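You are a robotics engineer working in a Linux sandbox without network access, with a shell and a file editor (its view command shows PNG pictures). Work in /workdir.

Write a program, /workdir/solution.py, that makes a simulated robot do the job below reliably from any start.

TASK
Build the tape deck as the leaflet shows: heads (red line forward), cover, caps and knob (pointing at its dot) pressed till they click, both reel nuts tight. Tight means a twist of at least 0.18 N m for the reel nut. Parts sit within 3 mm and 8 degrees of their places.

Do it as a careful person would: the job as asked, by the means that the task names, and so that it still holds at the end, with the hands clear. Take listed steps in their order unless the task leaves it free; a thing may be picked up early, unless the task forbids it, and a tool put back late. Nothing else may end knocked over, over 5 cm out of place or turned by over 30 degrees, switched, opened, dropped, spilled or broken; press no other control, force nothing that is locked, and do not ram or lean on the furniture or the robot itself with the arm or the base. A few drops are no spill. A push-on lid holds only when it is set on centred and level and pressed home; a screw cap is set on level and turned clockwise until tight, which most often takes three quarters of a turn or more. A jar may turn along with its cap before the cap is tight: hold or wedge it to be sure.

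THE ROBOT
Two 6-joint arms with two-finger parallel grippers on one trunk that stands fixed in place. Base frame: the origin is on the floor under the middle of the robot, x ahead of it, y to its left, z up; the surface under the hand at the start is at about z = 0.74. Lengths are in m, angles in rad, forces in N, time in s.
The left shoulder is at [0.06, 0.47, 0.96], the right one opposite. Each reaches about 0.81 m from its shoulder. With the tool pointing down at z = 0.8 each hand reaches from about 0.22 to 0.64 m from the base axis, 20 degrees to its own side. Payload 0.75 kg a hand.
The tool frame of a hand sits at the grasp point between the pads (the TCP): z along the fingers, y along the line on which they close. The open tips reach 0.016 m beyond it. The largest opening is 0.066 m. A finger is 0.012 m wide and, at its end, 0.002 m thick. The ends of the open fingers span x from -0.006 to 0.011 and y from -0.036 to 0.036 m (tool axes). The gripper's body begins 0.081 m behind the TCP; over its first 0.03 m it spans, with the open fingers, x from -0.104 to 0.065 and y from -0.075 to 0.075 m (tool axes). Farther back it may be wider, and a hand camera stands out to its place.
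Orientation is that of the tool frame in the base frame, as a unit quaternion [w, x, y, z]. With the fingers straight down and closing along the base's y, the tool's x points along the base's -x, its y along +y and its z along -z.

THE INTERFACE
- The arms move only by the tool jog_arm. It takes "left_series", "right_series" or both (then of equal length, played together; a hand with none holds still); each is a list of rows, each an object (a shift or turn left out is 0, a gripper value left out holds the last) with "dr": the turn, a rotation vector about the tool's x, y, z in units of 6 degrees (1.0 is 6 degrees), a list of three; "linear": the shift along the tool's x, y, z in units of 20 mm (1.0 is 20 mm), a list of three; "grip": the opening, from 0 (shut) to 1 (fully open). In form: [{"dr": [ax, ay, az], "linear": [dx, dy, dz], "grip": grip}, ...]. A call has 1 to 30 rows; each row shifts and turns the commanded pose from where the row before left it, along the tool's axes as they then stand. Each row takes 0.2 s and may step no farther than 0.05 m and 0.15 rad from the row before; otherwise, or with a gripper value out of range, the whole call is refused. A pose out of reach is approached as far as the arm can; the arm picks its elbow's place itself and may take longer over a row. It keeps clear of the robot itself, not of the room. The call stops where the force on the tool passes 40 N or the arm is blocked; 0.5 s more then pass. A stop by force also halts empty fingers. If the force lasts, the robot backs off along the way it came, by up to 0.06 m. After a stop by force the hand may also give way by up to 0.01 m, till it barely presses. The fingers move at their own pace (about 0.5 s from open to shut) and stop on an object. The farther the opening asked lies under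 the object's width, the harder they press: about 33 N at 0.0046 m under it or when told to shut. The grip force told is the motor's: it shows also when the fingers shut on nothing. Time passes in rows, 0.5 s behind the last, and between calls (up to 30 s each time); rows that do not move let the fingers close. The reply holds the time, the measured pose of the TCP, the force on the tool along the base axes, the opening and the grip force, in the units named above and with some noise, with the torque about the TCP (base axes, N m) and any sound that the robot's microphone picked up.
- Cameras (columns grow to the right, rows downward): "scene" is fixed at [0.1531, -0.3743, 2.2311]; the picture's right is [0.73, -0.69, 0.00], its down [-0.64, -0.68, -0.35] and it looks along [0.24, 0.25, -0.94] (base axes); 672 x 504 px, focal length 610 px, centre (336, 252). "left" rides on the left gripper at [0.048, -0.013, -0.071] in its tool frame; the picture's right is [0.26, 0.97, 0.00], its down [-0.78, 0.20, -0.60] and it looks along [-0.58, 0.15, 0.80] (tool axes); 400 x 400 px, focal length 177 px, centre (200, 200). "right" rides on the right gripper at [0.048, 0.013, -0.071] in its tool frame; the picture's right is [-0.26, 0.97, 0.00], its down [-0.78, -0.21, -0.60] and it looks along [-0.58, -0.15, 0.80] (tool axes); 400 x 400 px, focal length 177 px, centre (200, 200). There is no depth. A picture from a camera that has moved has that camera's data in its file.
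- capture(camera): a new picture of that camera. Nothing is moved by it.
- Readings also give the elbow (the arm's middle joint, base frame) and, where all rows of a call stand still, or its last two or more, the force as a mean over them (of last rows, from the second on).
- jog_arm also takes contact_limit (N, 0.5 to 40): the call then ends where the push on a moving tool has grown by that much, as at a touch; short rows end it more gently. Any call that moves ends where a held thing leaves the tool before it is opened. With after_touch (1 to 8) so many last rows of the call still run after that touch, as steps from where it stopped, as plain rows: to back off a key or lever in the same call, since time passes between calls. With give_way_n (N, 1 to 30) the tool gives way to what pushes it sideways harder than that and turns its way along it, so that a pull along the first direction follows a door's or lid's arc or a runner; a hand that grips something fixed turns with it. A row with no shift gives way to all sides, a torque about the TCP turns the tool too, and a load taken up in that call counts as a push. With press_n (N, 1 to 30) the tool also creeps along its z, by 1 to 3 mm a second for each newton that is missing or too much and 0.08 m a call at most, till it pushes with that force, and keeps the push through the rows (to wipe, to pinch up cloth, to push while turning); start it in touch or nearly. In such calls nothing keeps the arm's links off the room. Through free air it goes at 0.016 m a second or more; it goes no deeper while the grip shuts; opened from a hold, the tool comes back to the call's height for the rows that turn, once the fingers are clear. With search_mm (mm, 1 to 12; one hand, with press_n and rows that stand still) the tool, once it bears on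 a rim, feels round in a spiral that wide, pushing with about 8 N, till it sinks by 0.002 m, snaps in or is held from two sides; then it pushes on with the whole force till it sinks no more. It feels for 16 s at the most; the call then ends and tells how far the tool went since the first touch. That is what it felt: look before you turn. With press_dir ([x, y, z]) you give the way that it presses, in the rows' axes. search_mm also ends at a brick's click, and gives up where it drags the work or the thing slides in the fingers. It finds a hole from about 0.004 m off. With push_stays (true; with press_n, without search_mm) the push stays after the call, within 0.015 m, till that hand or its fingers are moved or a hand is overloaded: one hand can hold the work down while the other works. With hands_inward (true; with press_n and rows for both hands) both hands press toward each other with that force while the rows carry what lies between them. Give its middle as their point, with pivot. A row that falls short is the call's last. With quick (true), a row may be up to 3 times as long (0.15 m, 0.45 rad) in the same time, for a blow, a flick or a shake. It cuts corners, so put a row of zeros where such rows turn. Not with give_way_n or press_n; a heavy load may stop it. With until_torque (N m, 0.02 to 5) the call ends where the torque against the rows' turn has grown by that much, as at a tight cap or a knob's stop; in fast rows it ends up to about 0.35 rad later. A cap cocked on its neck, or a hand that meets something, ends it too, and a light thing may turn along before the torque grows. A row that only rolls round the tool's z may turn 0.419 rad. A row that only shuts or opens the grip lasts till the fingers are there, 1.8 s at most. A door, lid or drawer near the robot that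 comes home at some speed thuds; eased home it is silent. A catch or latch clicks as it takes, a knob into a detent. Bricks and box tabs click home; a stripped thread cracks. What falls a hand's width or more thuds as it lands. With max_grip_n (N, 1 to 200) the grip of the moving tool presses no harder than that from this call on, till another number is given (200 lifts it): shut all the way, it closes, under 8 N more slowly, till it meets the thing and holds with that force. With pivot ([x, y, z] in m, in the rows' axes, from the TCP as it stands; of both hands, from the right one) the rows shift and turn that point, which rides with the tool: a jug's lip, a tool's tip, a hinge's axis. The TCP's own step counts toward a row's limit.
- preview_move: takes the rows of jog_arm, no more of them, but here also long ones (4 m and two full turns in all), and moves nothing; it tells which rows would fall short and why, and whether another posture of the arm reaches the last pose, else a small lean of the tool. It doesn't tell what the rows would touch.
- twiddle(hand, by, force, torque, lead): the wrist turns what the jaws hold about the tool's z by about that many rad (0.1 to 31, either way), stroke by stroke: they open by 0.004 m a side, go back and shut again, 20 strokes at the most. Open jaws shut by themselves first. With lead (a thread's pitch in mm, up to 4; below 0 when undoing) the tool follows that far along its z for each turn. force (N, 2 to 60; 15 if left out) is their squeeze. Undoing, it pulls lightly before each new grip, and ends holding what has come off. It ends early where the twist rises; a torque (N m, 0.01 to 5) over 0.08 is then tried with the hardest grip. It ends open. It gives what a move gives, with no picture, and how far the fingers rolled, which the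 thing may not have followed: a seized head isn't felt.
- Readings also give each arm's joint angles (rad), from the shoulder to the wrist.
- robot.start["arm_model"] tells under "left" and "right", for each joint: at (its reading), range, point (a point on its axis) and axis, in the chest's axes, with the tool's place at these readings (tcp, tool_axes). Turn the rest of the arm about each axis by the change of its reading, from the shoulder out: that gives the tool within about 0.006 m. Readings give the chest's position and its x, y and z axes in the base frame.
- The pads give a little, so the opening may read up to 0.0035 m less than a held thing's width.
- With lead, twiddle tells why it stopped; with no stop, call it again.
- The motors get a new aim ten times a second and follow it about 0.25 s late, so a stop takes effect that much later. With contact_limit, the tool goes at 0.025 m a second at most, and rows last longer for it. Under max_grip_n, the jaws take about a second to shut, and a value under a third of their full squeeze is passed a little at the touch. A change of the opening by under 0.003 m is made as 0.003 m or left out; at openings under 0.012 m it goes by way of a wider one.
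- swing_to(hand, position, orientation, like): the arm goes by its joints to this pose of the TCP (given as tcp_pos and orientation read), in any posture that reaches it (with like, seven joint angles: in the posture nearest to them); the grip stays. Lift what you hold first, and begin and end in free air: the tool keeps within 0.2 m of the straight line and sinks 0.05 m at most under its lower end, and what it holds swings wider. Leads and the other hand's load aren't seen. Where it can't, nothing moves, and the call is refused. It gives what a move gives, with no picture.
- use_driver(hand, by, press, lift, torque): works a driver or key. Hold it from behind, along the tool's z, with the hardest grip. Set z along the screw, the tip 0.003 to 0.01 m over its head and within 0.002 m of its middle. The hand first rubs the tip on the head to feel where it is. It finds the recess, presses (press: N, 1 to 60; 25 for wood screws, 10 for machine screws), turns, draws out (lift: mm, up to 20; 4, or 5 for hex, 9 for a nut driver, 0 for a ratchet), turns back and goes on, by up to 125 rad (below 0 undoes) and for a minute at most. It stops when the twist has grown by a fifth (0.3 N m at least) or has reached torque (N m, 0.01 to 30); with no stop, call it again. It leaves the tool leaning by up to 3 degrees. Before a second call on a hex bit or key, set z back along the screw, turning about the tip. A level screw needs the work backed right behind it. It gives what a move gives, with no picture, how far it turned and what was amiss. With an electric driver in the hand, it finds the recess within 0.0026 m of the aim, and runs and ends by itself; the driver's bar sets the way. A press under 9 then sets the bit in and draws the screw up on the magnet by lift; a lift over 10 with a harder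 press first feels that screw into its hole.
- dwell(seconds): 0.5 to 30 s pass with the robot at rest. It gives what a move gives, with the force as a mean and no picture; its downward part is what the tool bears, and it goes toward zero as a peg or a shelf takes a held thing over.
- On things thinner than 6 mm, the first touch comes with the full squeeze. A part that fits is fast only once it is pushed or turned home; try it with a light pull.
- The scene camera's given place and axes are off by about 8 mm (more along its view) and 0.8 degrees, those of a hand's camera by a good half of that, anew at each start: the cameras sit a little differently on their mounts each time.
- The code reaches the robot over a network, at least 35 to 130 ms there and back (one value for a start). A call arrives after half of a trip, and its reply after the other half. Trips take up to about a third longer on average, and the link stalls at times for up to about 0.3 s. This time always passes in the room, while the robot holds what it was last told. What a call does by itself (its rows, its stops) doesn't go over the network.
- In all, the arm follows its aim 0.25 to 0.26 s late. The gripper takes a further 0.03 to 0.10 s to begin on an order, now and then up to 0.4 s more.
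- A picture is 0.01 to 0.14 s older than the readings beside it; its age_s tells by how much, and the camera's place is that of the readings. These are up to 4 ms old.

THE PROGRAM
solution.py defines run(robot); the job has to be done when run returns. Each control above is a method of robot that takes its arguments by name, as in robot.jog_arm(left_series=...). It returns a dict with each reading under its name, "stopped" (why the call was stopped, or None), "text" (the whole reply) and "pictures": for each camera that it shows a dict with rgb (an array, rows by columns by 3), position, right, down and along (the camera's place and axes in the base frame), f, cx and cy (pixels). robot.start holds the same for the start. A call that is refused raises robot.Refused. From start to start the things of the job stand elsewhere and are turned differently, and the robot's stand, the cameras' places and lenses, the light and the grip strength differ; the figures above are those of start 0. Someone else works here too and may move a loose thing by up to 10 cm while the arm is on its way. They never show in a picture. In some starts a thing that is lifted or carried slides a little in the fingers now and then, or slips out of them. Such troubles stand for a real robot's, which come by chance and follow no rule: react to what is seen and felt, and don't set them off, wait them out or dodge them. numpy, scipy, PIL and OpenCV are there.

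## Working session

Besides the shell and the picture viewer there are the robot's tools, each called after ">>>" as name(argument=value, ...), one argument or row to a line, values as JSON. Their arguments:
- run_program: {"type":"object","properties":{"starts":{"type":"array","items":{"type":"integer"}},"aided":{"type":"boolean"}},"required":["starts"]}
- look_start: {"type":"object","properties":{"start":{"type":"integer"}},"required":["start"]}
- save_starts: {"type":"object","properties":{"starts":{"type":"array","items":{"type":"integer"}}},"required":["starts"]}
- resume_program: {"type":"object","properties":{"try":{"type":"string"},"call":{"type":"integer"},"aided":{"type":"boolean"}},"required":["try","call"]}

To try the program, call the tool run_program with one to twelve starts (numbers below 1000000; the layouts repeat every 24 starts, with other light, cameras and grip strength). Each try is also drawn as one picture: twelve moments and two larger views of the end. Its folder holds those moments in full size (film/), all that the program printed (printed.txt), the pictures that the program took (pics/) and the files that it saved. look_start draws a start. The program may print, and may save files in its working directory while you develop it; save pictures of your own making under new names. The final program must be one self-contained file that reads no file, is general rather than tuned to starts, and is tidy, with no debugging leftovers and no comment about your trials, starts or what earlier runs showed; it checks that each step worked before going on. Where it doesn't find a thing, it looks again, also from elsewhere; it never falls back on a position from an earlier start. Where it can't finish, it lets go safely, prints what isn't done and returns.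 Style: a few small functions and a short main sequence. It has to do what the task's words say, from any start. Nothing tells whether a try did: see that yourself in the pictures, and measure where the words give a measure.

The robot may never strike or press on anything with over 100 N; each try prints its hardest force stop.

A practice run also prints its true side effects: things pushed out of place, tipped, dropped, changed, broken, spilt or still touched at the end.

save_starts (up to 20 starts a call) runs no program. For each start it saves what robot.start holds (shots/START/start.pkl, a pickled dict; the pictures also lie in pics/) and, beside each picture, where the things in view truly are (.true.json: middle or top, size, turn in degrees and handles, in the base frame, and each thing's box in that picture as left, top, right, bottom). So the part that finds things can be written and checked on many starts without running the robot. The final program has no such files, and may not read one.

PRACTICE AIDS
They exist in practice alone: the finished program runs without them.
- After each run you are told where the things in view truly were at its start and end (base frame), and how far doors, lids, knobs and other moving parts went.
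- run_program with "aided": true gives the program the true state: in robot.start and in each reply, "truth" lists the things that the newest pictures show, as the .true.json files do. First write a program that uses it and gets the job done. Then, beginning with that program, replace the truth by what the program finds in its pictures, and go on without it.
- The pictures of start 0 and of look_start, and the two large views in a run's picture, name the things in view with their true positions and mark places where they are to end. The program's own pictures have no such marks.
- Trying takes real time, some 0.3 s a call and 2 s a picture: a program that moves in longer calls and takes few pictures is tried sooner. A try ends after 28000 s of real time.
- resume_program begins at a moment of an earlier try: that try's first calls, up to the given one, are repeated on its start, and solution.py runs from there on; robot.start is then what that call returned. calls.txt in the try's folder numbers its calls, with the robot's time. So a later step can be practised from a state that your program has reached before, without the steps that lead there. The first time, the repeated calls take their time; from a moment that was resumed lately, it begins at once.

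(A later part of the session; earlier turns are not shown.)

```bash
cd /workdir && cat src/g_scene.py dev/hooks.py dev/exp8.py dev/cfg.py
```

```text
# ---------------------------------------------------------------- the things on the table

COUNTS = {'spacer': 3, 'cap': 3, 'guide roller': 2, 'reel table': 2, 'reel nut': 2}
TRAYS, REELS = ('left tray', 'right tray'), ('full reel', 'empty reel')
FIXTURES, LARGE = TRAYS + ('leaflet', 'stand'), REELS + ('cover', 'reel table')
SMALL = tuple(kind for kind in SHAPES if kind not in FIXTURES + LARGE)
PEGS = {'left tray': [(-29, 72), (-29, 27), (-29, -17)], 'right tray': [(30, 80), (30, 28), (30, -26)]}
TRAY, STAND = TABLE + 12 * MM, TABLE + 36 * MM
YAWS = turn(EZ, np.arange(36) * 10 * DEG)
LIKELY, SURE = .45, .5      # agreement of a part with pictures from afar and from close by
UNSEEN = [block((-300, 300), (-700, 700), 0)] + [block((200 + 25 * i, 600), (-330, 330), -25 + 45 * i) for i in range(6)]


def over_deck(points, margin=0.):
    return (abs(points[..., :2]) < PLATE + margin).all(-1)


class Part:
    def __init__(self, kind, pose, score=1.):
        self.kind, self.shape, self.pose, self.score = kind, SHAPES[kind], pose, score
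        self.checked = self.fitted = False

    @property
    def middle(self):
        return self.pose[:3, 3]

    def top(self):
        return place(self.pose, self.shape.hull)[:, 2].max()

    def merit(self):
        """Of two parts seen in one place, the one that explains more."""
        return (self.score - .2) * self.shape.scale ** .5

    def outlines(self):
        """Point sets that stand for the part in a Room."""
        if self.kind == 'leaflet':
            return [place(self.pose, box_points((x, x + 50), (-220, 220), (0, 10), 1000)) for x in range(-160, 140, 50)]
        if self.kind in TRAYS:
            return [place(self.pose, P) for P in [self.shape.hull] + [disc(*peg, 3, 12) for peg in PEGS[self.kind]]]
        if self.on_stand():
            return self.stand().outlines()
        return [place(self.pose, P) for P in np.split(self.shape.hull, [8] if self.kind.endswith('head') else [])]

    def on_stand(self):
        return self.kind in REELS and STAND < self.middle[2] < STAND + .012

    def stand(self):
        return Part('stand', shift(*self.middle[:2], (TABLE + STAND) / 2))

    def covers(self, points, margin=0.):
        """Whether points lie within the part's outline."""
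        local = abs(place(inv(self.pose), points))
        if self.shape.is_round:
            local[..., 0], local[..., 1] = norm(local[..., :2], axis=-1), 0
        return (local < self.shape.size / 2 + margin).all(-1)

    def overlaps(self, other):
        return ((self.kind in FIXTURES) == (other.kind in FIXTURES)
                and (self.covers(other.middle, 3 * MM) or other.covers(self.middle, 3 * MM)))


def missing(parts, kinds=LARGE + SMALL):
    return [kind for kind in kinds if sum(p.kind == kind for p in parts) < COUNTS.get(kind, 1)]


def room_of(parts, more=()):
    roofs = [(p.middle, 64 * MM, 6.5 * MM) for p in parts if p.on_stand()]
    return Room(DECK + [points for p in parts for points in p.outlines()] + list(more), roofs)


def lying(shape, R):
    """The shape turned by R, with its lowest point at height zero."""
    return shift(z=-place(R, shape.hull)[:, 2].min()) @ R


def rests(kind):
    """The ways in which a kind of thing lies on a level surface."""
    shape, upright, flipped, side = SHAPES[kind], np.eye(4), turn(EX, np.pi), turn(EX, np.pi / 2)
    if kind == 'leaflet':
        return [lying(shape, turn(EY, -60 * DEG))]
    if kind in FIXTURES + REELS:
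        return [lying(shape, upright)]
    if kind.endswith('head'):
        return [shift(z=10 * MM)] + [lying(shape, R) for R in (upright, flipped, *(side @ YAWS[::9]))]
    if kind == 'knob':
        return [lying(shape, R) for R in (upright, flipped, *(side @ YAWS[::9]))]
    if kind == 'cover':
        return [lying(shape, R) for R in (upright, flipped, turn(EY, np.pi / 2), turn(EY, -np.pi / 2))]
    return [lying(shape, R) for R in ((upright, flipped, side) if kind in ('cap', 'reel nut') else (upright, side))]


def leanings(kind):
    """Ways in which a small round part may lean on something."""
    tilts = (20, 35, 55) if kind in SMALL and SHAPES[kind].is_round else ()
    return [lying(SHAPES[kind], turn(EX, tilt * DEG)) for tilt in tilts]


def all_ways(kind):
    return rests(kind) + leanings(kind)


def floors(kind, spot, parts):
    """Heights of what a thing at that spot may lie on."""
    if kind in FIXTURES:
        return [TABLE]
    lowest = [0.] if over_deck(spot, .005) else [STAND, TABLE] if kind in REELS else [TABLE]
    return lowest + [p.top() for p in parts if p.kind in TRAYS + LARGE and p.covers(np.r_[spot[:2], p.middle[2]], .015)]


def resting_starts(kind, spot, parts, ways):
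    """For each of some ways to lie at a spot, poses to start a search from."""
    yaws = YAWS[np.arange(-2, 3)] if kind in FIXTURES else YAWS
    return [shift(*spot[:2], z) @ yaws @ way for z in floors(kind, spot, parts) for way in ways]


def sight(picture, points, parts):
    """How well a picture shows the points: from nearby, from above, and not behind fingers, deck or reels."""
    ray = picture.camera[:3, 3] - points

    def at_height(z):
        return points + ray * (z - points[..., 2:]) / ray[..., 2:]
    hidden = over_deck(at_height(0), .004) & (points[..., 2] < 0)
    for reel in (p for p in parts if p.on_stand()):
        hidden |= reel.covers(at_height(reel.middle[2])) & (points[..., 2] < STAND)
    steep = np.maximum(ray[..., 2], 0) / norm(ray, axis=-1)
    return sample(picture.free, picture.project(points)) * ~hidden * steep ** 4 / (ray * ray).sum(-1)


def best_views(pictures, point, parts, count=4):
    worth = np.array([sight(p, point[None], parts)[0] for p in pictures])
    return [pictures[i] for i in np.argsort(-worth)[:count] if worth[i] > .08 * worth.max()]


class Overview:
    """Pictures laid together over the table, to tell where a paint shows."""
    CELL = 3 * MM

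    def __init__(self, pictures, parts, deck_too):
        self.pictures, self.parts, self.looks = pictures, parts, {}
        x, y = np.meshgrid(np.arange(-.32, .4, self.CELL), np.arange(-.7, .76, self.CELL), indexing='ij')
        self.points = np.stack([x, y, 0 * x], -1)
        self.points[..., 2] = np.where(over_deck(self.points, .004), 0, TABLE)
        self.allowed = (x > TABLE_EDGE - .03) & (deck_too | (self.points[..., 2] < 0))
        for leaflet in (p for p in parts if p.kind == 'leaflet'):
            local = place(inv(leaflet.pose), self.points)
            self.allowed &= (local[..., 2] > .008) | (abs(local[..., 1]) > .33)

    def evidence(self, paint, height):
        if height not in self.looks:
            points = self.points + height * EZ
            self.looks[height] = [(np.float32(p.project(points)), np.float32(sight(p, points, self.parts) * self.allowed))
                                  for p in self.pictures]
        shown = sum(sample(layer(p, paint, 2), uv) * worth for p, (uv, worth) in zip(self.pictures, self.looks[height]))
        return shown / (1000 * sum(worth for _, worth in self.looks[height]) + 500)

    def patches(self, paint, size, heights, count):
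        """The spots that look most like a patch of that paint and size."""
        maps, size = [self.evidence(paint, h) for h in heights], size / self.CELL
        blobs = np.max([cv2.GaussianBlur(m, (0, 0), .3 * size) - cv2.GaussianBlur(m, (0, 0), .6 * size) for m in maps], 0)
        peaks = np.argwhere((blobs == cv2.dilate(blobs, np.ones((int(size * .6) * 2 + 1,) * 2))) & (blobs > .04))
        return [self.points[i] + heights[0] * EZ for i in sorted(map(tuple, peaks), key=lambda i: -blobs[i])[:count]]

    def candidates(self, kind):
        shape = SHAPES[kind]
        if kind not in SMALL:
            return self.patches(shape.paint, shape.scale, (.048, .024) if kind in REELS else (.024,), 5)
        spots = []
        for paint in {'black': ('black', 'steel', 'brass'), 'steel': ('steel', 'black')}.get(shape.paint, [shape.paint]):
            for new in self.patches(paint, .02, (.012, .024), 14 if paint == shape.paint else 10):
                if all(norm(new - old) > .01 for old in spots):
                    spots.append(new)
        return spots

    def sightings(self, kind, ways):
        """Likely places of a kind of thing that lies in one of these ways, as parts, the best first."""
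        spots = [s for s in self.candidates(kind) if not any(p.covers(s) for p in self.parts if p.kind not in FIXTURES)]
        found, distinct = [guess(kind, best_views(self.pictures, s, self.parts), s, self.parts, ways) for s in spots], []
        for part in sorted(filter(None, found), key=lambda part: -part.score):
            if not any(part.overlaps(p) for p in self.parts + distinct):
                distinct.append(part)
        return distinct


def guess(kind, pictures, spot, parts, ways):
    """A part of that kind near the spot, if the pictures allow for one."""
    if pictures:
        starts, doubt = np.concatenate(resting_starts(kind, spot, parts, ways)), .002 + .1 * SHAPES[kind].scale
        pose, score = search(SHAPES[kind], pictures[:2], starts, [doubt, doubt, 0, 0, 0, .1], max(400, 4 * len(starts)), 4)
        if score > .5 * LIKELY:
            starts[:, :2, 3] = pose[:2, 3]
            return Part(kind, *search(SHAPES[kind], pictures, starts, [doubt / 2, doubt / 2, 0, 0, 0, .1], 900))


def find_leaflet(pictures):
    views = best_views(pictures, np.array([.3, 0, 0]), [])
    starts = shift(.37, 0, TABLE) @ rests('leaflet')[0]
    return Part('leaflet', *search(SHAPES['leaflet'], views, starts[None], [.04, .07, 0, 0, 0, .25], 3000, 14))


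def take_stock(pictures, parts):
    """Adds to the parts the things that the pictures show, the plainest kinds first."""
    for kinds, ways in ((TRAYS, rests), (LARGE, rests), (('reel nut', 'cap'), rests), (SMALL, rests), (SMALL, all_ways)):
        overview = Overview(pictures, parts, False)
        found = [new for kind in missing(parts, kinds) for new in overview.sightings(kind, ways(kind))]
        for new in sorted(found, key=Part.merit, reverse=True):
            if new.score > LIKELY and missing(parts, [new.kind]) and not any(new.overlaps(p) for p in parts):
                parts.append(new)


def tilt(pose, other):
    """Angle between the ways up of two poses, as seen from the part."""
    return angle_between(pose[2, :3], other[2, :3])


def locate(kind, pictures, spot, parts):
    """A part near a spot: lying in one of its ways, or leaning if that fits clearly better."""
    def fits(ways, parts):
        found = [search(shape, pictures, starts, [4 * MM, 4 * MM, 0, 0, 0, .1], 700, 7) for starts in resting_starts(kind, spot, parts, ways)]
        return [pose for pose, _ in sorted(found, key=lambda f: -f[1])]
    shape = SHAPES[kind]
    poses = fits(rests(kind), parts)
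    level = max((Part(kind, *search(shape, pictures, pose[None], [MM, MM, 0, 0, 0, .05], 300)) for pose in poses[:3]), key=Part.merit)
    starts = np.array(poses[:4])
    starts[:, :3, 3] = level.middle
    leaning = max((Part(kind, *search(shape, pictures, np.array(s), [2 * MM, 2 * MM, 2 * MM, a, a, a], 1800, 12))
                   for s, a in ((starts, .4), (fits(leanings(kind), [])[:2], .1)) if len(s)), key=Part.merit)
    ground = room_of(parts).above(leaning.middle + circle(shape.size.max() / 2 + 2 * MM), 0)
    gain = .06 if np.ptp(ground) > 2 * MM else .2
    return leaning if leaning.score > level.score + gain and tilt(leaning.pose, level.pose) > 9 * DEG else level


def identify(kind, pictures, spot, parts):
    """The part at a spot: of the expected kind, unless another kind explains the pictures clearly better."""
    part = locate(kind, pictures, spot, parts)
    rivals = [guess(other, pictures, spot, parts, rests(other)) for other in SMALL if other != kind] if kind in SMALL else []
    say('identify', kind, '%.2f' % part.score, [(r.kind, round(float(r.score), 2)) for r in rivals if r and r.overlaps(part)])
    rivals = [r for r in rivals if r and r.overlaps(part) and r.score > SURE and r.merit() > 1.15 * part.merit()]
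    return locate(max(rivals, key=Part.merit).kind, pictures, spot, parts) if rivals else part


# ==== development hooks
import pickle, time, sys, glob, os, traceback
np.set_printoptions(precision=2, suppress=True, linewidth=220)
_log = open('dev.txt', 'w'); _calls = open('jog.txt', 'w'); _meta = open('meta.pkl', 'wb'); _state = dict(n=0, clock=0, truth=None)
def say(*a): print('%4d %5.0f' % (_state['n'], _state['clock']), *a, file=_log, flush=True)
def note(**k): pickle.dump(dict(k, n=_state['n']), _meta); _meta.flush()
class Proxy:
    def __init__(self, robot): self.robot, self.start, self.Refused = robot, robot.start, robot.Refused
    def __getattr__(self, name):
        def call(**k):
            if _state['clock'] > _state.get('limit', 1e9): raise TimeoutError('dev time limit')
            r = getattr(self.robot, name)(**k); _state['n'] += 1; _state['clock'] = r.get('clock', _state['clock']); _state['truth'] = r.get('truth'); return r
        return call
_snap = Arm.snap
def _snap2(self):
    p = _snap(self); p.n = _state['n']
    note(pic=True, arm=self.name, q=p.q, width=p.width, f=p.focal, cal=self.cal, mount=self.nominal_mount, white=getattr(self, 'white', None), by=sys._getframe(1).f_code.co_name + '<' + sys._getframe(2).f_code.co_name, truth=_state['truth'])
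    return p
Arm.snap = _snap2
_jog = Arm.jog
def _jog2(self, rows, **o):
    r = _jog(self, rows, **o); o = {k: v for k, v in o.items() if k not in ('press_dir', 'pivot')}
    print(_state['n'], r['clock'], self.name[0], sys._getframe(1).f_code.co_name, len(rows), o or '', r['stopped'] or '', 'q', np.round(self.q * 1e3).astype(int), 'tip', place(self.tool(), [TIP_MIDDLE, 0, TIP]) * 1e3, 'w %.1f' % (self.width * 1e3), 'F', r[self.name + '_force'], 'T', r[self.name + '_ft_torque'], 'G', r[self.name + '_grip_force'],
          '|', ' / '.join(l for l in r['text'].split('\n') if not l.startswith(('left_', 'right_', 'chest', 'clock'))), file=_calls, flush=True)
    return r
Arm.jog = _jog2
def _signature(robot): return hash(robot.start['pictures']['scene']['rgb'][::9, ::9].astype(int).sum().item())
def save(job, name):
    pickle.dump(dict(sig=_state.get('sig'), n=_state['n'], arms=[{k: v for k, v in a.__dict__.items() if k in ('cal', 'doubt', 'nominal_mount', 'white', 'lag', 'opening', 'load', 'q', 'width')} for a in job.arms],
                     parts=[{k: v for k, v in p.__dict__.items() if k != 'shape'} for p in job.parts]), open(name, 'wb'))
def load(job, D, moving=False):
    for a, d in zip(job.arms, D['arms']): a.__dict__.update({k: v for k, v in d.items() if moving or k in ('cal', 'doubt', 'nominal_mount', 'white')})
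    job.parts = []
    for d in D['parts']: p = Part(d['kind'], d['pose'], d['score']); p.__dict__.update(d); job.parts.append(p)
def begin(robot):
    """A job after its survey, from an earlier run of this start if there is one."""
    _state['sig'] = _signature(robot); job = Bench(Proxy(robot))
    for f in sorted(glob.glob('/workdir/runs/*/stock.pkl'))[::-1]:
        D = pickle.load(open(f, 'rb'))
        if D['sig'] == _state['sig']:
            load(job, D); say('loaded', f)
            for a in job.arms: a.park(job.room())
            return job
    job.survey(); save(job, 'stock.pkl'); return job
_print = print
def print(*a, **k):
    if 'file' in k: _print(*a, **k)
    else: say('PRINT', *a)
def inspect_all(bench):
    say('missing', missing(bench.parts))
    for kind in missing(bench.parts):
        bench.seek(kind)
    for p in sorted([p for p in bench.parts if p.kind not in FIXTURES and not p.checked], key=lambda p: p.middle[1]):
        if p in bench.parts:
            try:
                q = bench.inspect(p)
                if not q or q.kind != p.kind: say('LOST', p.kind); bench.seek(p.kind, p.middle)
            except Trouble as e: say('TROUBLE', e)
    say('missing', missing(bench.parts))
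    save(bench, 'inspected.pkl')
def run(robot):
    try:
        first = 0
        if RESUME:
            folder = glob.glob('/workdir/runs/' + RESUME[0])[0]
            fake = Proxy(robot); fake.start = pickle.load(open('/workdir/shots/%d/start.pkl' % (int(folder.split('start')[-1]) % 24), 'rb'))
            bench = Bench(fake); D = pickle.load(open(folder + '/after%d.pkl' % RESUME[1], 'rb')); load(bench, D, True); _state['n'] = D['n']; first = RESUME[1] + 1
        else:
            bench = begin(robot)
            if INSPECT: _state['limit'] = 1500; inspect_all(bench)
        for i, step in list(enumerate(STEPS))[first:]:
            if ONLY and i not in ONLY: continue
            say('=====', i, step.kind); _state['limit'] = _state['clock'] + (1000 if i > 17 else 600)
            try:
                do_step(bench, step)
            except Trouble as e:
                say('FAILED', e); _print('FAILED', i, e)
            save(bench, 'after%d.pkl' % i)
    except Exception as e:
        say(traceback.format_exc()); _print('CRASH', repr(e))
RESUME, INSPECT, ONLY = None, True, range(14, 20)
```

```bash
cd /workdir && for s in 61 66 70; do echo == $s; grep -v "inspected\|turned" runs/022_start$s/dev.txt | cut -c1-200 | head -90; done
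```

```text
== 61
  64    99 missing []
  72   119 identify reel table 1.16 []
  78   134 identify reel nut 1.20 [('guide roller', 0.25), ('knob', 0.23)]
  84   149 identify pinch roller -0.17 []
  84   149 LOST pinch roller
  90   163 seek pinch roller 3 [ -69 -349  -55] 1.49 [-239 -312  -58] 0.59 [ -35 -136   15] 0.59 [ 220 -201  -59] 0.35 [-266 -377  -57] 0.34 [-247 -260  -57] 0.31
  96   180 identify pinch roller 1.66 [('cap', 0.59), ('guide roller', 0.18), ('spacer', 0.53), ('knob', 0.57), ('erase head', 0.46)]
 102   193 identify guide roller 1.16 [('knob', 0.66), ('erase head', 0.38), ('play head', 0.43)]
 108   207 identify reel nut 1.19 []
 114   220 identify cap 1.04 []
 120   236 identify empty reel 1.14 []
 126   250 identify cap 1.30 [('spacer', 0.32), ('record head', 0.23)]
 132   263 identify guide roller 1.04 [('pinch roller', 0.21), ('knob', 0.86), ('erase head', 0.57), ('play head', 0.48)]
 138   280 identify cap 1.29 [('spacer', 0.39), ('record head', 0.25)]
 145   301 identify spacer 1.22 [('cap', 0.51)]
 151   316 identify knob 1.42 [('guide roller', 0.51), ('erase head', 0.68), ('play head', 0.4)]
 159   334 identify erase head 1.23 [('knob', 0.47), ('record head', 0.77), ('play head', 0.95)]
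 165   351 identify spacer 1.14 [('cap', 0.37)]
 171   362 identify full reel 0.94 []
 179   381 identify play head 1.27 [('guide roller', 0.29), ('erase head', 0.63), ('record head', 0.84)]
 188   404 identify record head 1.31 [('spacer', 0.36), ('erase head', 0.52), ('play head', 0.42)]
 194   419 identify spacer 1.24 []
 200   435 identify reel table 1.18 []
 208   454 identify cover 1.29 []
 208   454 missing []
 208   454 ===== 14 reel table
 214   468 identify reel table 1.14 []
 214   468 move left tool z [ 0.32 -0.63 -0.71] x [ 0.32 -0.63  0.71] way [0. 0. 1.] cost 2.6
 217   479 hover reel table score 1.23 moved [0.7  0.32 0.  ]
 221   486 at grasp, miss in tool [ 0.23  0.18  0.79 -0.52 -1.97 -0.01]
 222   488 gripped 45.3 of 49.3 miss in tool [ 0.97 -0.49  0.89  2.35  0.57  5.01]
 224   489 gauge 1.00 was 0.91 shift [-0.35 -0.    0.62] turn [ 0.   -0.54  0.  ]  w 45.3
 224   489 next True [58. 80.  8.] up [0. 0. 1.] tool z [ 0.35 -0.61 -0.71] cost 1.4
 226   493 gauge 0.92 was 0.44 shift [-3.8  -0.02  4.96] turn [ 0.   -1.81  0.  ] SLID w 45.0
 226   493 next True [58. 80.  8.] up [0. 0. 1.] tool z [ 0.25 -0.69 -0.68] cost 1.2
 228   495 gauge 0.87 was 0.86 shift [-0.11 -0.    0.33] turn [0.   0.04 0.  ]  w 45.0
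 234   506 lined up False [ 0.41 -0.07 42.71]
 235   513 searched False [ 0.36 -0.27  0.64] sank
 243   532 examined reel table [ 0.25 -0.54  0.07  0.    0.    0.  ] score 0.94
 243   532 ===== 15 reel table
 249   550 identify reel table 1.23 []
 249   550 move right tool z [-0.11  0.07 -0.99] x [-0.83  0.55  0.13] way [0. 0. 1.] cost 0.2
 252   560 hover reel table score 1.31 moved [0.34 0.03 0.  ]
 257   568 at grasp, miss in tool [ 1.29  0.06  1.2  -1.74  8.49 -2.93]
 258   570 gripped 45.3 of 49.3 miss in tool [ 1.02  0.05  1.17  3.95  5.55 -2.18]
 260   571 gauge 0.99 was 0.93 shift [ 0.16 -0.    0.35] turn [ 0.   -0.62  0.  ]  w 45.3
 260   571 next True [ 58.  -80.   10.5] up [0. 0. 1.] tool z [-0.13  0.   -0.99] cost 0.7
 262   575 gauge 0.91 was 0.84 shift [ 0.14 -0.01  0.34] turn [0.   0.21 0.  ]  w 45.3
 264   578 lined up True [-0.13  0.04 42.17]
 265   599 searched False [0.08 0.46 0.97] None
 272   608 examined reel table [-0.18 -0.16  0.05  0.    0.    0.  ] score 1.00
 272   608 ===== 16 full reel
 280   626 identify full reel 0.96 []
 280   626 move left tool z [ 0.35 -0.84 -0.42] x [ 0.92  0.38 -0.  ] way [-0.35  0.84  0.42] cost 2.2
 282   631 hover full reel score 0.62 moved [-0.72  1.86  0.  ]
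 286   637 at grasp, miss in tool [ 0.68 -0.37  0.21 -2.14  0.77 -2.45]
 287   639 gripped 12.7 of 18.8 miss in tool [  1.85   3.89   0.61 -12.21  -0.49  -2.12]
 288   640 next True [58.  80.  24.5] up [0. 0. 1.] tool z [ 0.26 -0.96 -0.05] cost 0.7
 291   646 lined up True [ 0.3   0.29 29.79]
 295   653 watched 0.59 off expected [-1.27  3.39  5.81] off goal [-0.97  3.68 35.6 ] up [ 0.01 -0.02  1.  ]
 300   662 lined up True [-0.44 -0.55 24.19]
 306   678 watched 0.58 off expected [ 0.19  0.1  -0.82] off goal [ 0.74  0.15 12.39] up [ 0.01 -0.02  1.  ]
 315   702 examined full reel [0.23 0.12 0.13 0.   0.   0.  ] score 0.51
 315   702 ===== 17 empty reel
 321   717 identify empty reel 1.13 []
 321   717 move right tool z [ 0.47  0.77 -0.42] x [-0.85  0.52 -0.  ] way [-0.47 -0.77  0.42] cost 2.9
 323   722 hover empty reel score 0.84 moved [-0.97 -1.13  0.  ]
 327   728 at grasp, miss in tool [ 0.08  0.73 -0.04 -1.99 -1.12  1.26]
 328   730 gripped 11.5 of 18.8 miss in tool [-0.52  0.45  0.52 -2.98  0.77 -1.83]
 329   731 next True [ 58.  -80.   24.5] up [0. 0. 1.] tool z [ 0.26  0.96 -0.05] cost 1.1
 333   742 lined up True [-0.21 -0.46 30.49]
 337   752 watched 0.61 off expected [ 2.54 -7.08 10.07] off goal [ 2.33 -7.54 40.56] up [-0.01 -0.08  1.  ]
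 340   757 lined up True [ 0.13 -0.39 23.78]
 346   768 watched 0.58 off expected [-1.82  1.2   2.42] off goal [-0.71  0.61 20.19] up [-0.04 -0.13  0.99]
 349   776 lined up True [ 0.17  0.29 30.38]
 353   782 watched 0.60 off expected [-0.9   0.2   2.77] off goal [-0.73  0.49 33.15] up [-0.01 -0.13  0.99]
 355   785 lined up True [ 0.34 -0.79 24.14]
 361   796 watched 0.64 off expected [ 1.64 -1.39 -3.01] off goal [ 1.93 -2.01 10.89] up [-0.03 -0.07  1.  ]
 365   803 lined up True [-0.48  0.34 30.86]
 369   809 watched 0.57 off expected [ 0.97 -0.86 -0.78] off goal [ 0.49 -0.52 30.07] up [-0.02 -0.09  1.  ]
 372   814 lined up True [ 0.2  -0.13 24.68]
 378   825 watched 0.63 off expected [ 1.86 -1.9  -1.89] off goal [ 1.92 -2.13  9.86] up [-0.04 -0.08  1.  ]
 380   829 lined up True [-0.18 -0.27 30.71]
 384   834 watched 0.59 off expected [ 0.93 -0.68 -0.09] off goal [ 0.74 -0.95 30.62] up [-0.01 -0.1   0.99]
 386   838 lined up True [ 0.12 -0.32 24.68]
 392   850 watched 0.62 off expected [ 2.56 -3.06 -1.61] off goal [ 2.23 -2.59  9.54] up [-0.04 -0.08  1.  ]
 394   853 lined up True [-0.01 -0.59 30.4 ]
 398   859 watched 0.60 off expected [ 1.41 -2.77 -0.43] off goal [ 1.41 -3.36 29.97] up [-0.03 -0.1   0.99]
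 400   862 lined up True [-0.63  0.19 23.29]
 406   873 watched 0.65 off expected [ 0.93 -0.63 -1.39] off goal [ 2.66 -2.39 12.31] up [-0.04 -0.08  1.  ]
== 66
  64   101 missing []
  71   119 identify reel table 1.19 []
  77   135 identify pinch roller 1.52 [('reel nut', 0.34), ('cap', 0.4), ('guide roller', 0.18), ('spacer', 0.43), ('knob', 0.62), ('erase head', 0.47), ('record head', 0.27)]
  83   154 identify reel nut 1.16 []
  89   168 identify reel nut 1.18 [('knob', 0.14)]
  95   183 identify cap 1.10 [('spacer', 0.2), ('erase head', 0.39), ('record head', 0.54), ('play head', 0.39)]
 101   196 identify empty reel 1.03 []
 107   213 identify cap 1.19 [('spacer', 0.29), ('erase head', 0.36), ('record head', 0.63), ('play head', 0.36)]
 113   227 identify spacer 0.12 []
 113   227 LOST spacer
 119   238 seek spacer 3 [ 162 -258  -65] 0.51 [ 128 -266  -65] 0.45 [   7 -384  -64] 0.36
 125   253 identify spacer 0.12 []
 131   267 identify spacer 0.27 []
 137   285 identify spacer 0.10 []
 156   328 seek spacer 8 [ 49 413 -67] 0.58 [-28 397 -54] 0.55 [-71 214 -54] 0.35
 164   352 identify spacer 0.42 []
 170   369 identify spacer 0.25 []
 176   384 identify spacer 0.05 []
 218   486 seek spacer 18 [ 145 -259  -65] 0.45 [-99 218 -64] 0.24 [-26 393 -64] 0.24 [ -99 -221  -64] 0.06
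 224   502 identify spacer 0.05 []
 231   521 identify spacer 0.05 []
 238   541 identify spacer 0.10 []
 278   628 seek spacer 18 [-80 345 -57] 1.30 [-56 483 -69] 1.00 [ 46 386 -65] 0.29 [-123  260  -52] 0.27 [ 74 305 -65] 0.20 [ 102 -277  -17] 0.15
 286   652 identify spacer 1.14 []
 292   666 identify spacer 1.23 [('cap', 0.38)]
 298   678 identify spacer 0.52 [('erase head', 0.6), ('record head', 1.44), ('play head', 0.61)]
 304   694 identify spacer -0.07 []
 347   777 seek spacer 18 [-50 216 -54] 0.36
 354   796 identify spacer 0.11 []
 362   821 identify guide roller 1.01 [('pinch roller', 0.27), ('knob', 1.12), ('erase head', 0.65), ('play head', 0.38)]
 368   838 identify cap 1.04 []
 376   850 identify erase head 0.28 [('pinch roller', 0.29), ('knob', 0.28)]
 376   850 LOST erase head
 382   860 seek erase head 3 [140 101 -64] 0.75 [ -47 -463  -56] 0.56 [ 147 -138  -64] 0.54 [140  32 -64] 0.46 [ -37 -443  -44] 0.45 [147 -96 -64] 0.38
 392   880 identify erase head 0.03 [('pinch roller', 0.23), ('spacer', 0.03), ('knob', 0.16)]
 402   907 identify erase head 0.42 [('pinch roller', 1.48), ('spacer', 0.4), ('knob', 0.51)]
 410   921 identify erase head 0.50 [('pinch roller', 0.17)]
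 416   929 identify guide roller 0.32 [('play head', 0.35)]
 416   929 LOST guide roller
 422   938 seek guide roller 3 [ 333 -145  -59] 0.74 [290  50 -59] 0.69 [ 325 -113  -59] 0.60 [276 118 -59] 0.54 [127  97  13] 0.52 [315 -66 -59] 0.52
 428   952 identify guide roller 0.43 [('play head', 0.45)]
 434   960 identify guide roller 0.72 []
 442   980 identify knob 1.35 [('guide roller', 0.41), ('pinch roller', 0.29), ('erase head', 0.62)]
 450  1002 identify play head -0.35 []
 450  1002 LOST play head
 456  1014 seek play head 3 [ 46 337 -64] 1.53 [-43 246 -52] 0.80 [249 236 -56] 0.73 [-55 117  10] 0.65 [-109  155   11] 0.64 [101 154  10] 0.60
 466  1042 identify play head 1.69 [('guide roller', 0.43), ('erase head', 0.82), ('record head', 0.87)]
 472  1053 identify full reel 0.92 []
 478  1065 identify reel table 1.07 []
 486  1084 identify cover 1.43 []
 486  1084 missing ['spacer']
 486  1084 ===== 14 reel table
 492  1097 identify reel table 1.13 []
 492  1097 move left tool z [-0.15 -0.35 -0.92] x [-0.35 -0.85  0.38] way [0. 0. 1.] cost 0.9
 495  1110 hover reel table score 1.09 moved [-0.35  0.03  0.  ]
 501  1119 at grasp, miss in tool [-0.56 -0.87 -0.43  2.73 -0.51 -3.7 ]
 502  1121 gripped 46.800000000000004 of 49.3 miss in tool [-0.86 -0.96 -0.4   2.76 -3.06  1.16]
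 504  1122 gauge 0.91 was 0.86 shift [ 0.4   0.02 -0.59] turn [ 0.  -0.6  0. ]  w 46.4
 504  1122 next True [58. 80.  8.] up [0. 0. 1.] tool z [ 0.33 -0.19 -0.92] cost 0.3
 506  1127 gauge 0.99 was 0.94 shift [ 0.32  0.04 -0.19] turn [0.  1.1 0. ]  w 46.4
 512  1138 lined up False [-1.6  -1.13 41.46]
 513  1146 searched False [-0.34  1.2   0.74] sank
 521  1163 examined reel table [-0.14 -1.02  0.41  0.    0.    0.  ] score 1.00
 521  1163 ===== 15 reel table
 527  1175 identify reel table 1.13 []
 527  1175 move right tool z [-0.12 -0.06 -0.99] x [-0.89 -0.44  0.13] way [0. 0. 1.] cost 0.2
 530  1185 hover reel table score 1.27 moved [2.03 0.36 0.  ]
 538  1199 at grasp, miss in tool [0.88 0.21 0.02 0.01 5.68 4.71]
 539  1200 gripped 47.6 of 49.3 miss in tool [ 0.94 -0.49 -0.18 -0.52  5.48  7.21]
 541  1202 gauge 0.98 was 0.76 shift [-0.34  0.01 -0.74] turn [0.   0.23 0.  ]  w 47.6
 541  1202 next True [ 58. -80.   8.] up [0. 0. 1.] tool z [ 0.02 -0.13 -0.99] cost 0.1
 543  1206 gauge 1.01 was 0.59 shift [-0.42 -0.01 -1.42] turn [0.   0.16 0.  ]  w 47.6
 549  1216 lined up False [ 0.41  0.86 43.65]
 550  1224 searched False [ 0.81  0.25 -0.65] sank
 557  1234 examined reel table [0.93 0.5  0.99 0.   0.   0.  ] score 0.98
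 557  1234 ===== 16 full reel
 565  1252 identify full reel 0.91 []
 565  1252 move left tool z [-0.04 -0.91 -0.42] x [-1.    0.04 -0.  ] way [0.04 0.91 0.42] cost 2.7
 567  1260 hover full reel score 0.72 moved [ 1.26 -0.09  0.  ]
 574  1271 at grasp, miss in tool [-0.19 -0.89  0.02 -3.68  0.55  2.44]
 575  1273 gripped 15.6 of 18.8 miss in tool [-1.3  -4.31  0.15 15.77 -4.85 -4.72]
 576  1274 next True [58.  80.  24.5] up [0. 0. 1.] tool z [ 0.17 -0.98 -0.05] cost 0.6
 577  1277 PRINT The full reel: the part has slipped out of the fingers.
 577  1277 TROUBLE the part has slipped out of the fingers
 584  1290 identify full reel 0.09 []
 591  1307 seek full reel 3
 600  1330 seek full reel 4
 641  1422 seek full reel 18
 681  1508 seek full reel 18
 721  1584 seek full reel 18
== 70
  66   103 missing []
  73   122 identify reel nut 1.25 [('guide roller', 0.2), ('knob', 0.18)]
  79   135 identify reel nut 1.17 [('guide roller', 0.27), ('knob', 0.2)]
  85   153 identify reel table 1.15 []
  91   167 identify cap 1.24 [('spacer', 0.36), ('erase head', 0.41), ('record head', 0.58), ('play head', 0.42)]
  97   182 identify guide roller 1.16 [('knob', 1.0), ('erase head', 0.54), ('play head', 0.49)]
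 103   199 identify cap 1.23 [('spacer', 0.36), ('erase head', 0.41), ('record head', 0.59), ('play head', 0.41)]
 109   216 identify pinch roller 1.59 [('cap', 0.59), ('guide roller', 0.21), ('spacer', 0.53), ('knob', 0.58), ('erase head', 0.42)]
 115   229 identify empty reel 1.09 []
 121   243 identify cap 1.32 [('spacer', 0.34), ('record head', 0.26)]
 127   257 identify guide roller 1.16 [('knob', 0.75), ('play head', 0.6)]
 133   269 identify spacer 1.08 [('cap', 0.41)]
 140   291 identify knob 1.42 [('guide roller', 0.36), ('pinch roller', 0.27), ('erase head', 0.56)]
 148   309 identify play head 1.68 [('guide roller', 0.43), ('erase head', 0.8), ('record head', 1.02)]
 157   332 identify erase head 1.13 [('knob', 0.43), ('record head', 0.64), ('play head', 0.83)]
 163   346 identify full reel 0.87 []
 169   359 identify spacer 1.02 []
 175   372 identify spacer 1.13 [('cap', 0.37)]
 181   384 identify reel table 1.16 []
 189   404 identify record head 1.21 [('spacer', 0.12), ('erase head', 0.47), ('play head', 0.6)]
 197   423 identify cover 1.20 []
 197   423 missing []
 197   423 ===== 14 reel table
 203   435 identify reel table 1.18 []
 203   435 move left tool z [ 0.64 -0.31 -0.71] x [ 0.64 -0.31  0.71] way [0. 0. 1.] cost 3.1
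 205   441 hover reel table score 1.23 moved [-0.72  0.21  0.  ]
 213   455 at grasp, miss in tool [ 0.59 -1.58 -0.43 -3.25 -4.83 -4.18]
 214   456 gripped 48.300000000000004 of 49.3 miss in tool [ 0.59 -2.13 -0.13 -4.49 -4.64  2.02]
 216   458 gauge 1.04 was 0.51 shift [ 1.94 -0.04 -0.53] turn [0.   0.98 0.  ]  w 48.3
 216   458 next True [58. 80.  8.] up [0. 0. 1.] tool z [ 0.45 -0.54 -0.71] cost 1.1
 219   470 gauge 0.97 was 0.43 shift [ 2.14 -0.05 -0.56] turn [0.   0.88 0.  ]  w 48.3
 221   473 lined up True [ 0.4  -0.51 41.68]
 222   482 searched False [ 0.03  0.77 -1.07] sank
 229   492 examined reel table [ 0.96 -0.52 -0.24  0.    0.    0.  ] score 1.00
 229   492 ===== 15 reel table
 237   512 identify reel table 1.13 []
 237   512 move right tool z [ 0.39 -0.31 -0.87] x [ 0.68 -0.53  0.5 ] way [0. 0. 1.] cost 1.0
 240   525 hover reel table score 1.16 moved [ 0.85 -0.21  0.  ]
 247   536 at grasp, miss in tool [-0.73 -1.05  0.03  0.54  2.37 -2.7 ]
 248   538 gripped 48.7 of 49.3 miss in tool [-0.67 -1.57 -0.03  2.13  2.25 -2.41]
 250   540 gauge 0.97 was 0.74 shift [-1.24  0.04  0.89] turn [0.   0.06 0.  ]  w 48.7
 250   540 next True [ 58. -80.   8.] up [0. 0. 1.] tool z [ 0.49  0.09 -0.87] cost 0.3
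 252   544 gauge 1.01 was 0.66 shift [-1.28  0.02  1.21] turn [ 0.   -0.53  0.  ]  w 48.7
 258   554 lined up False [ 0.79  2.92 39.47]
 259   564 searched False [1.49 0.15 2.54] sank
 260   567 pressed False [1.54 0.23 2.47]
 267   577 examined reel table [ 0.48 -0.18  0.55  0.    0.    0.  ] score 1.09
 267   577 ===== 16 full reel
 274   595 identify full reel 0.90 []
 274   595 move left tool z [ 0.54 -0.73 -0.42] x [ 0.81  0.59 -0.  ] way [-0.54  0.73  0.42] cost 2.9
 276   600 hover full reel score 0.58 moved [ 0.99 -0.48  0.  ]
 284   614 at grasp, miss in tool [-0.51 -2.82  0.2   0.47 -2.   -1.39]
 285   615 gripped 15.100000000000001 of 18.8 miss in tool [ 4.63  2.61 -1.82 -8.91 10.6  -3.93]
 286   617 next True [58.  80.  24.5] up [0. 0. 1.] tool z [ 0.26 -0.96 -0.05] cost 1.3
 290   624 lined up True [ 0.26 -0.01 28.5 ]
 294   633 watched 0.59 off expected [-0.25 -2.18  4.05] off goal [ 0.01 -2.19 32.56] up [-0.   -0.03  1.  ]
 300   643 lined up False [ 0.53 -0.15 24.44]
 306   654 watched 0.64 off expected [-0.96 -0.94 -0.75] off goal [ 0.17 -0.09 16.98] up [-0.02 -0.04  1.  ]
 316   676 examined full reel [ 1.03 -0.2   0.17  0.    0.    0.  ] score 0.52
 316   676 ===== 17 empty reel
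 324   694 identify empty reel 1.03 []
 324   694 move right tool z [ 0.73  0.42 -0.54] x [-0.5   0.87 -0.  ] way [-0.73 -0.42  0.54] cost 3.0
 327   702 hover empty reel score 1.04 moved [-1.27 -0.4   0.  ]
 334   714 at grasp, miss in tool [ 0.54 -0.98  1.16  4.34  0.11  0.13]
 335   716 gripped 10.7 of 22.1 miss in tool [ 0.8  -1.13  1.55  5.19  1.32 -3.12]
 336   717 next True [ 58.  -80.   24.5] up [0. 0. 1.] tool z [ 0.26  0.96 -0.05] cost 1.1
 340   725 lined up True [ 0.37 -0.42 30.22]
 345   734 watched 0.15 off expected [  6.33 -16.57   9.43] off goal [  6.71 -17.    39.65] up [ 0.05 -0.2   0.98]
 348   740 PRINT The empty reel: it is not to be seen in the fingers.
 348   740 TROUBLE it is not to be seen in the fingers
 357   759 identify empty reel 0.72 []
 357   759 move right tool z [ 0.73 -0.29 -0.62] x [0.59 0.73 0.34] way [-0.73  0.29  0.62] cost 3.4
 360   774 hover empty reel score 0.93 moved [-1.08  0.36  0.  ]
 368   788 at grasp, miss in tool [-3.03 -2.72  0.79 -1.24 -8.87  0.72]
 369   789 gripped 10.9 of 20.4 miss in tool [ -2.14  -1.22   1.42  -5.57 -11.11  -4.75]
 370   791 next True [ 58.  -80.   24.5] up [0. 0. 1.] tool z [ 0.26  0.96 -0.05] cost 1.1
 378   810 lined up False [-0.08 -0.35 29.52]
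 383   819 watched 0.43 off expected [ -4.02 -13.66  15.94] off goal [ -4.1  -14.01  45.46] up [-0.   -0.32  0.95]
 386   825 PRINT The empty reel: it is not to be seen in the fingers.
 386   825 TROUBLE it is not to be seen in the fingers
 395   844 identify empty reel 0.01 []
 401   853 seek empty reel 3
 403   855 seek empty reel 1
 448   943 seek empty reel 18
 490  1028 seek empty reel 18
 533  1110 seek empty reel 18
 535  1115 seek empty reel 1
 578  1200 seek empty reel 18
 614  1276 Traceback (most recent call last):
  File "solution.py", line 1809, in run
```

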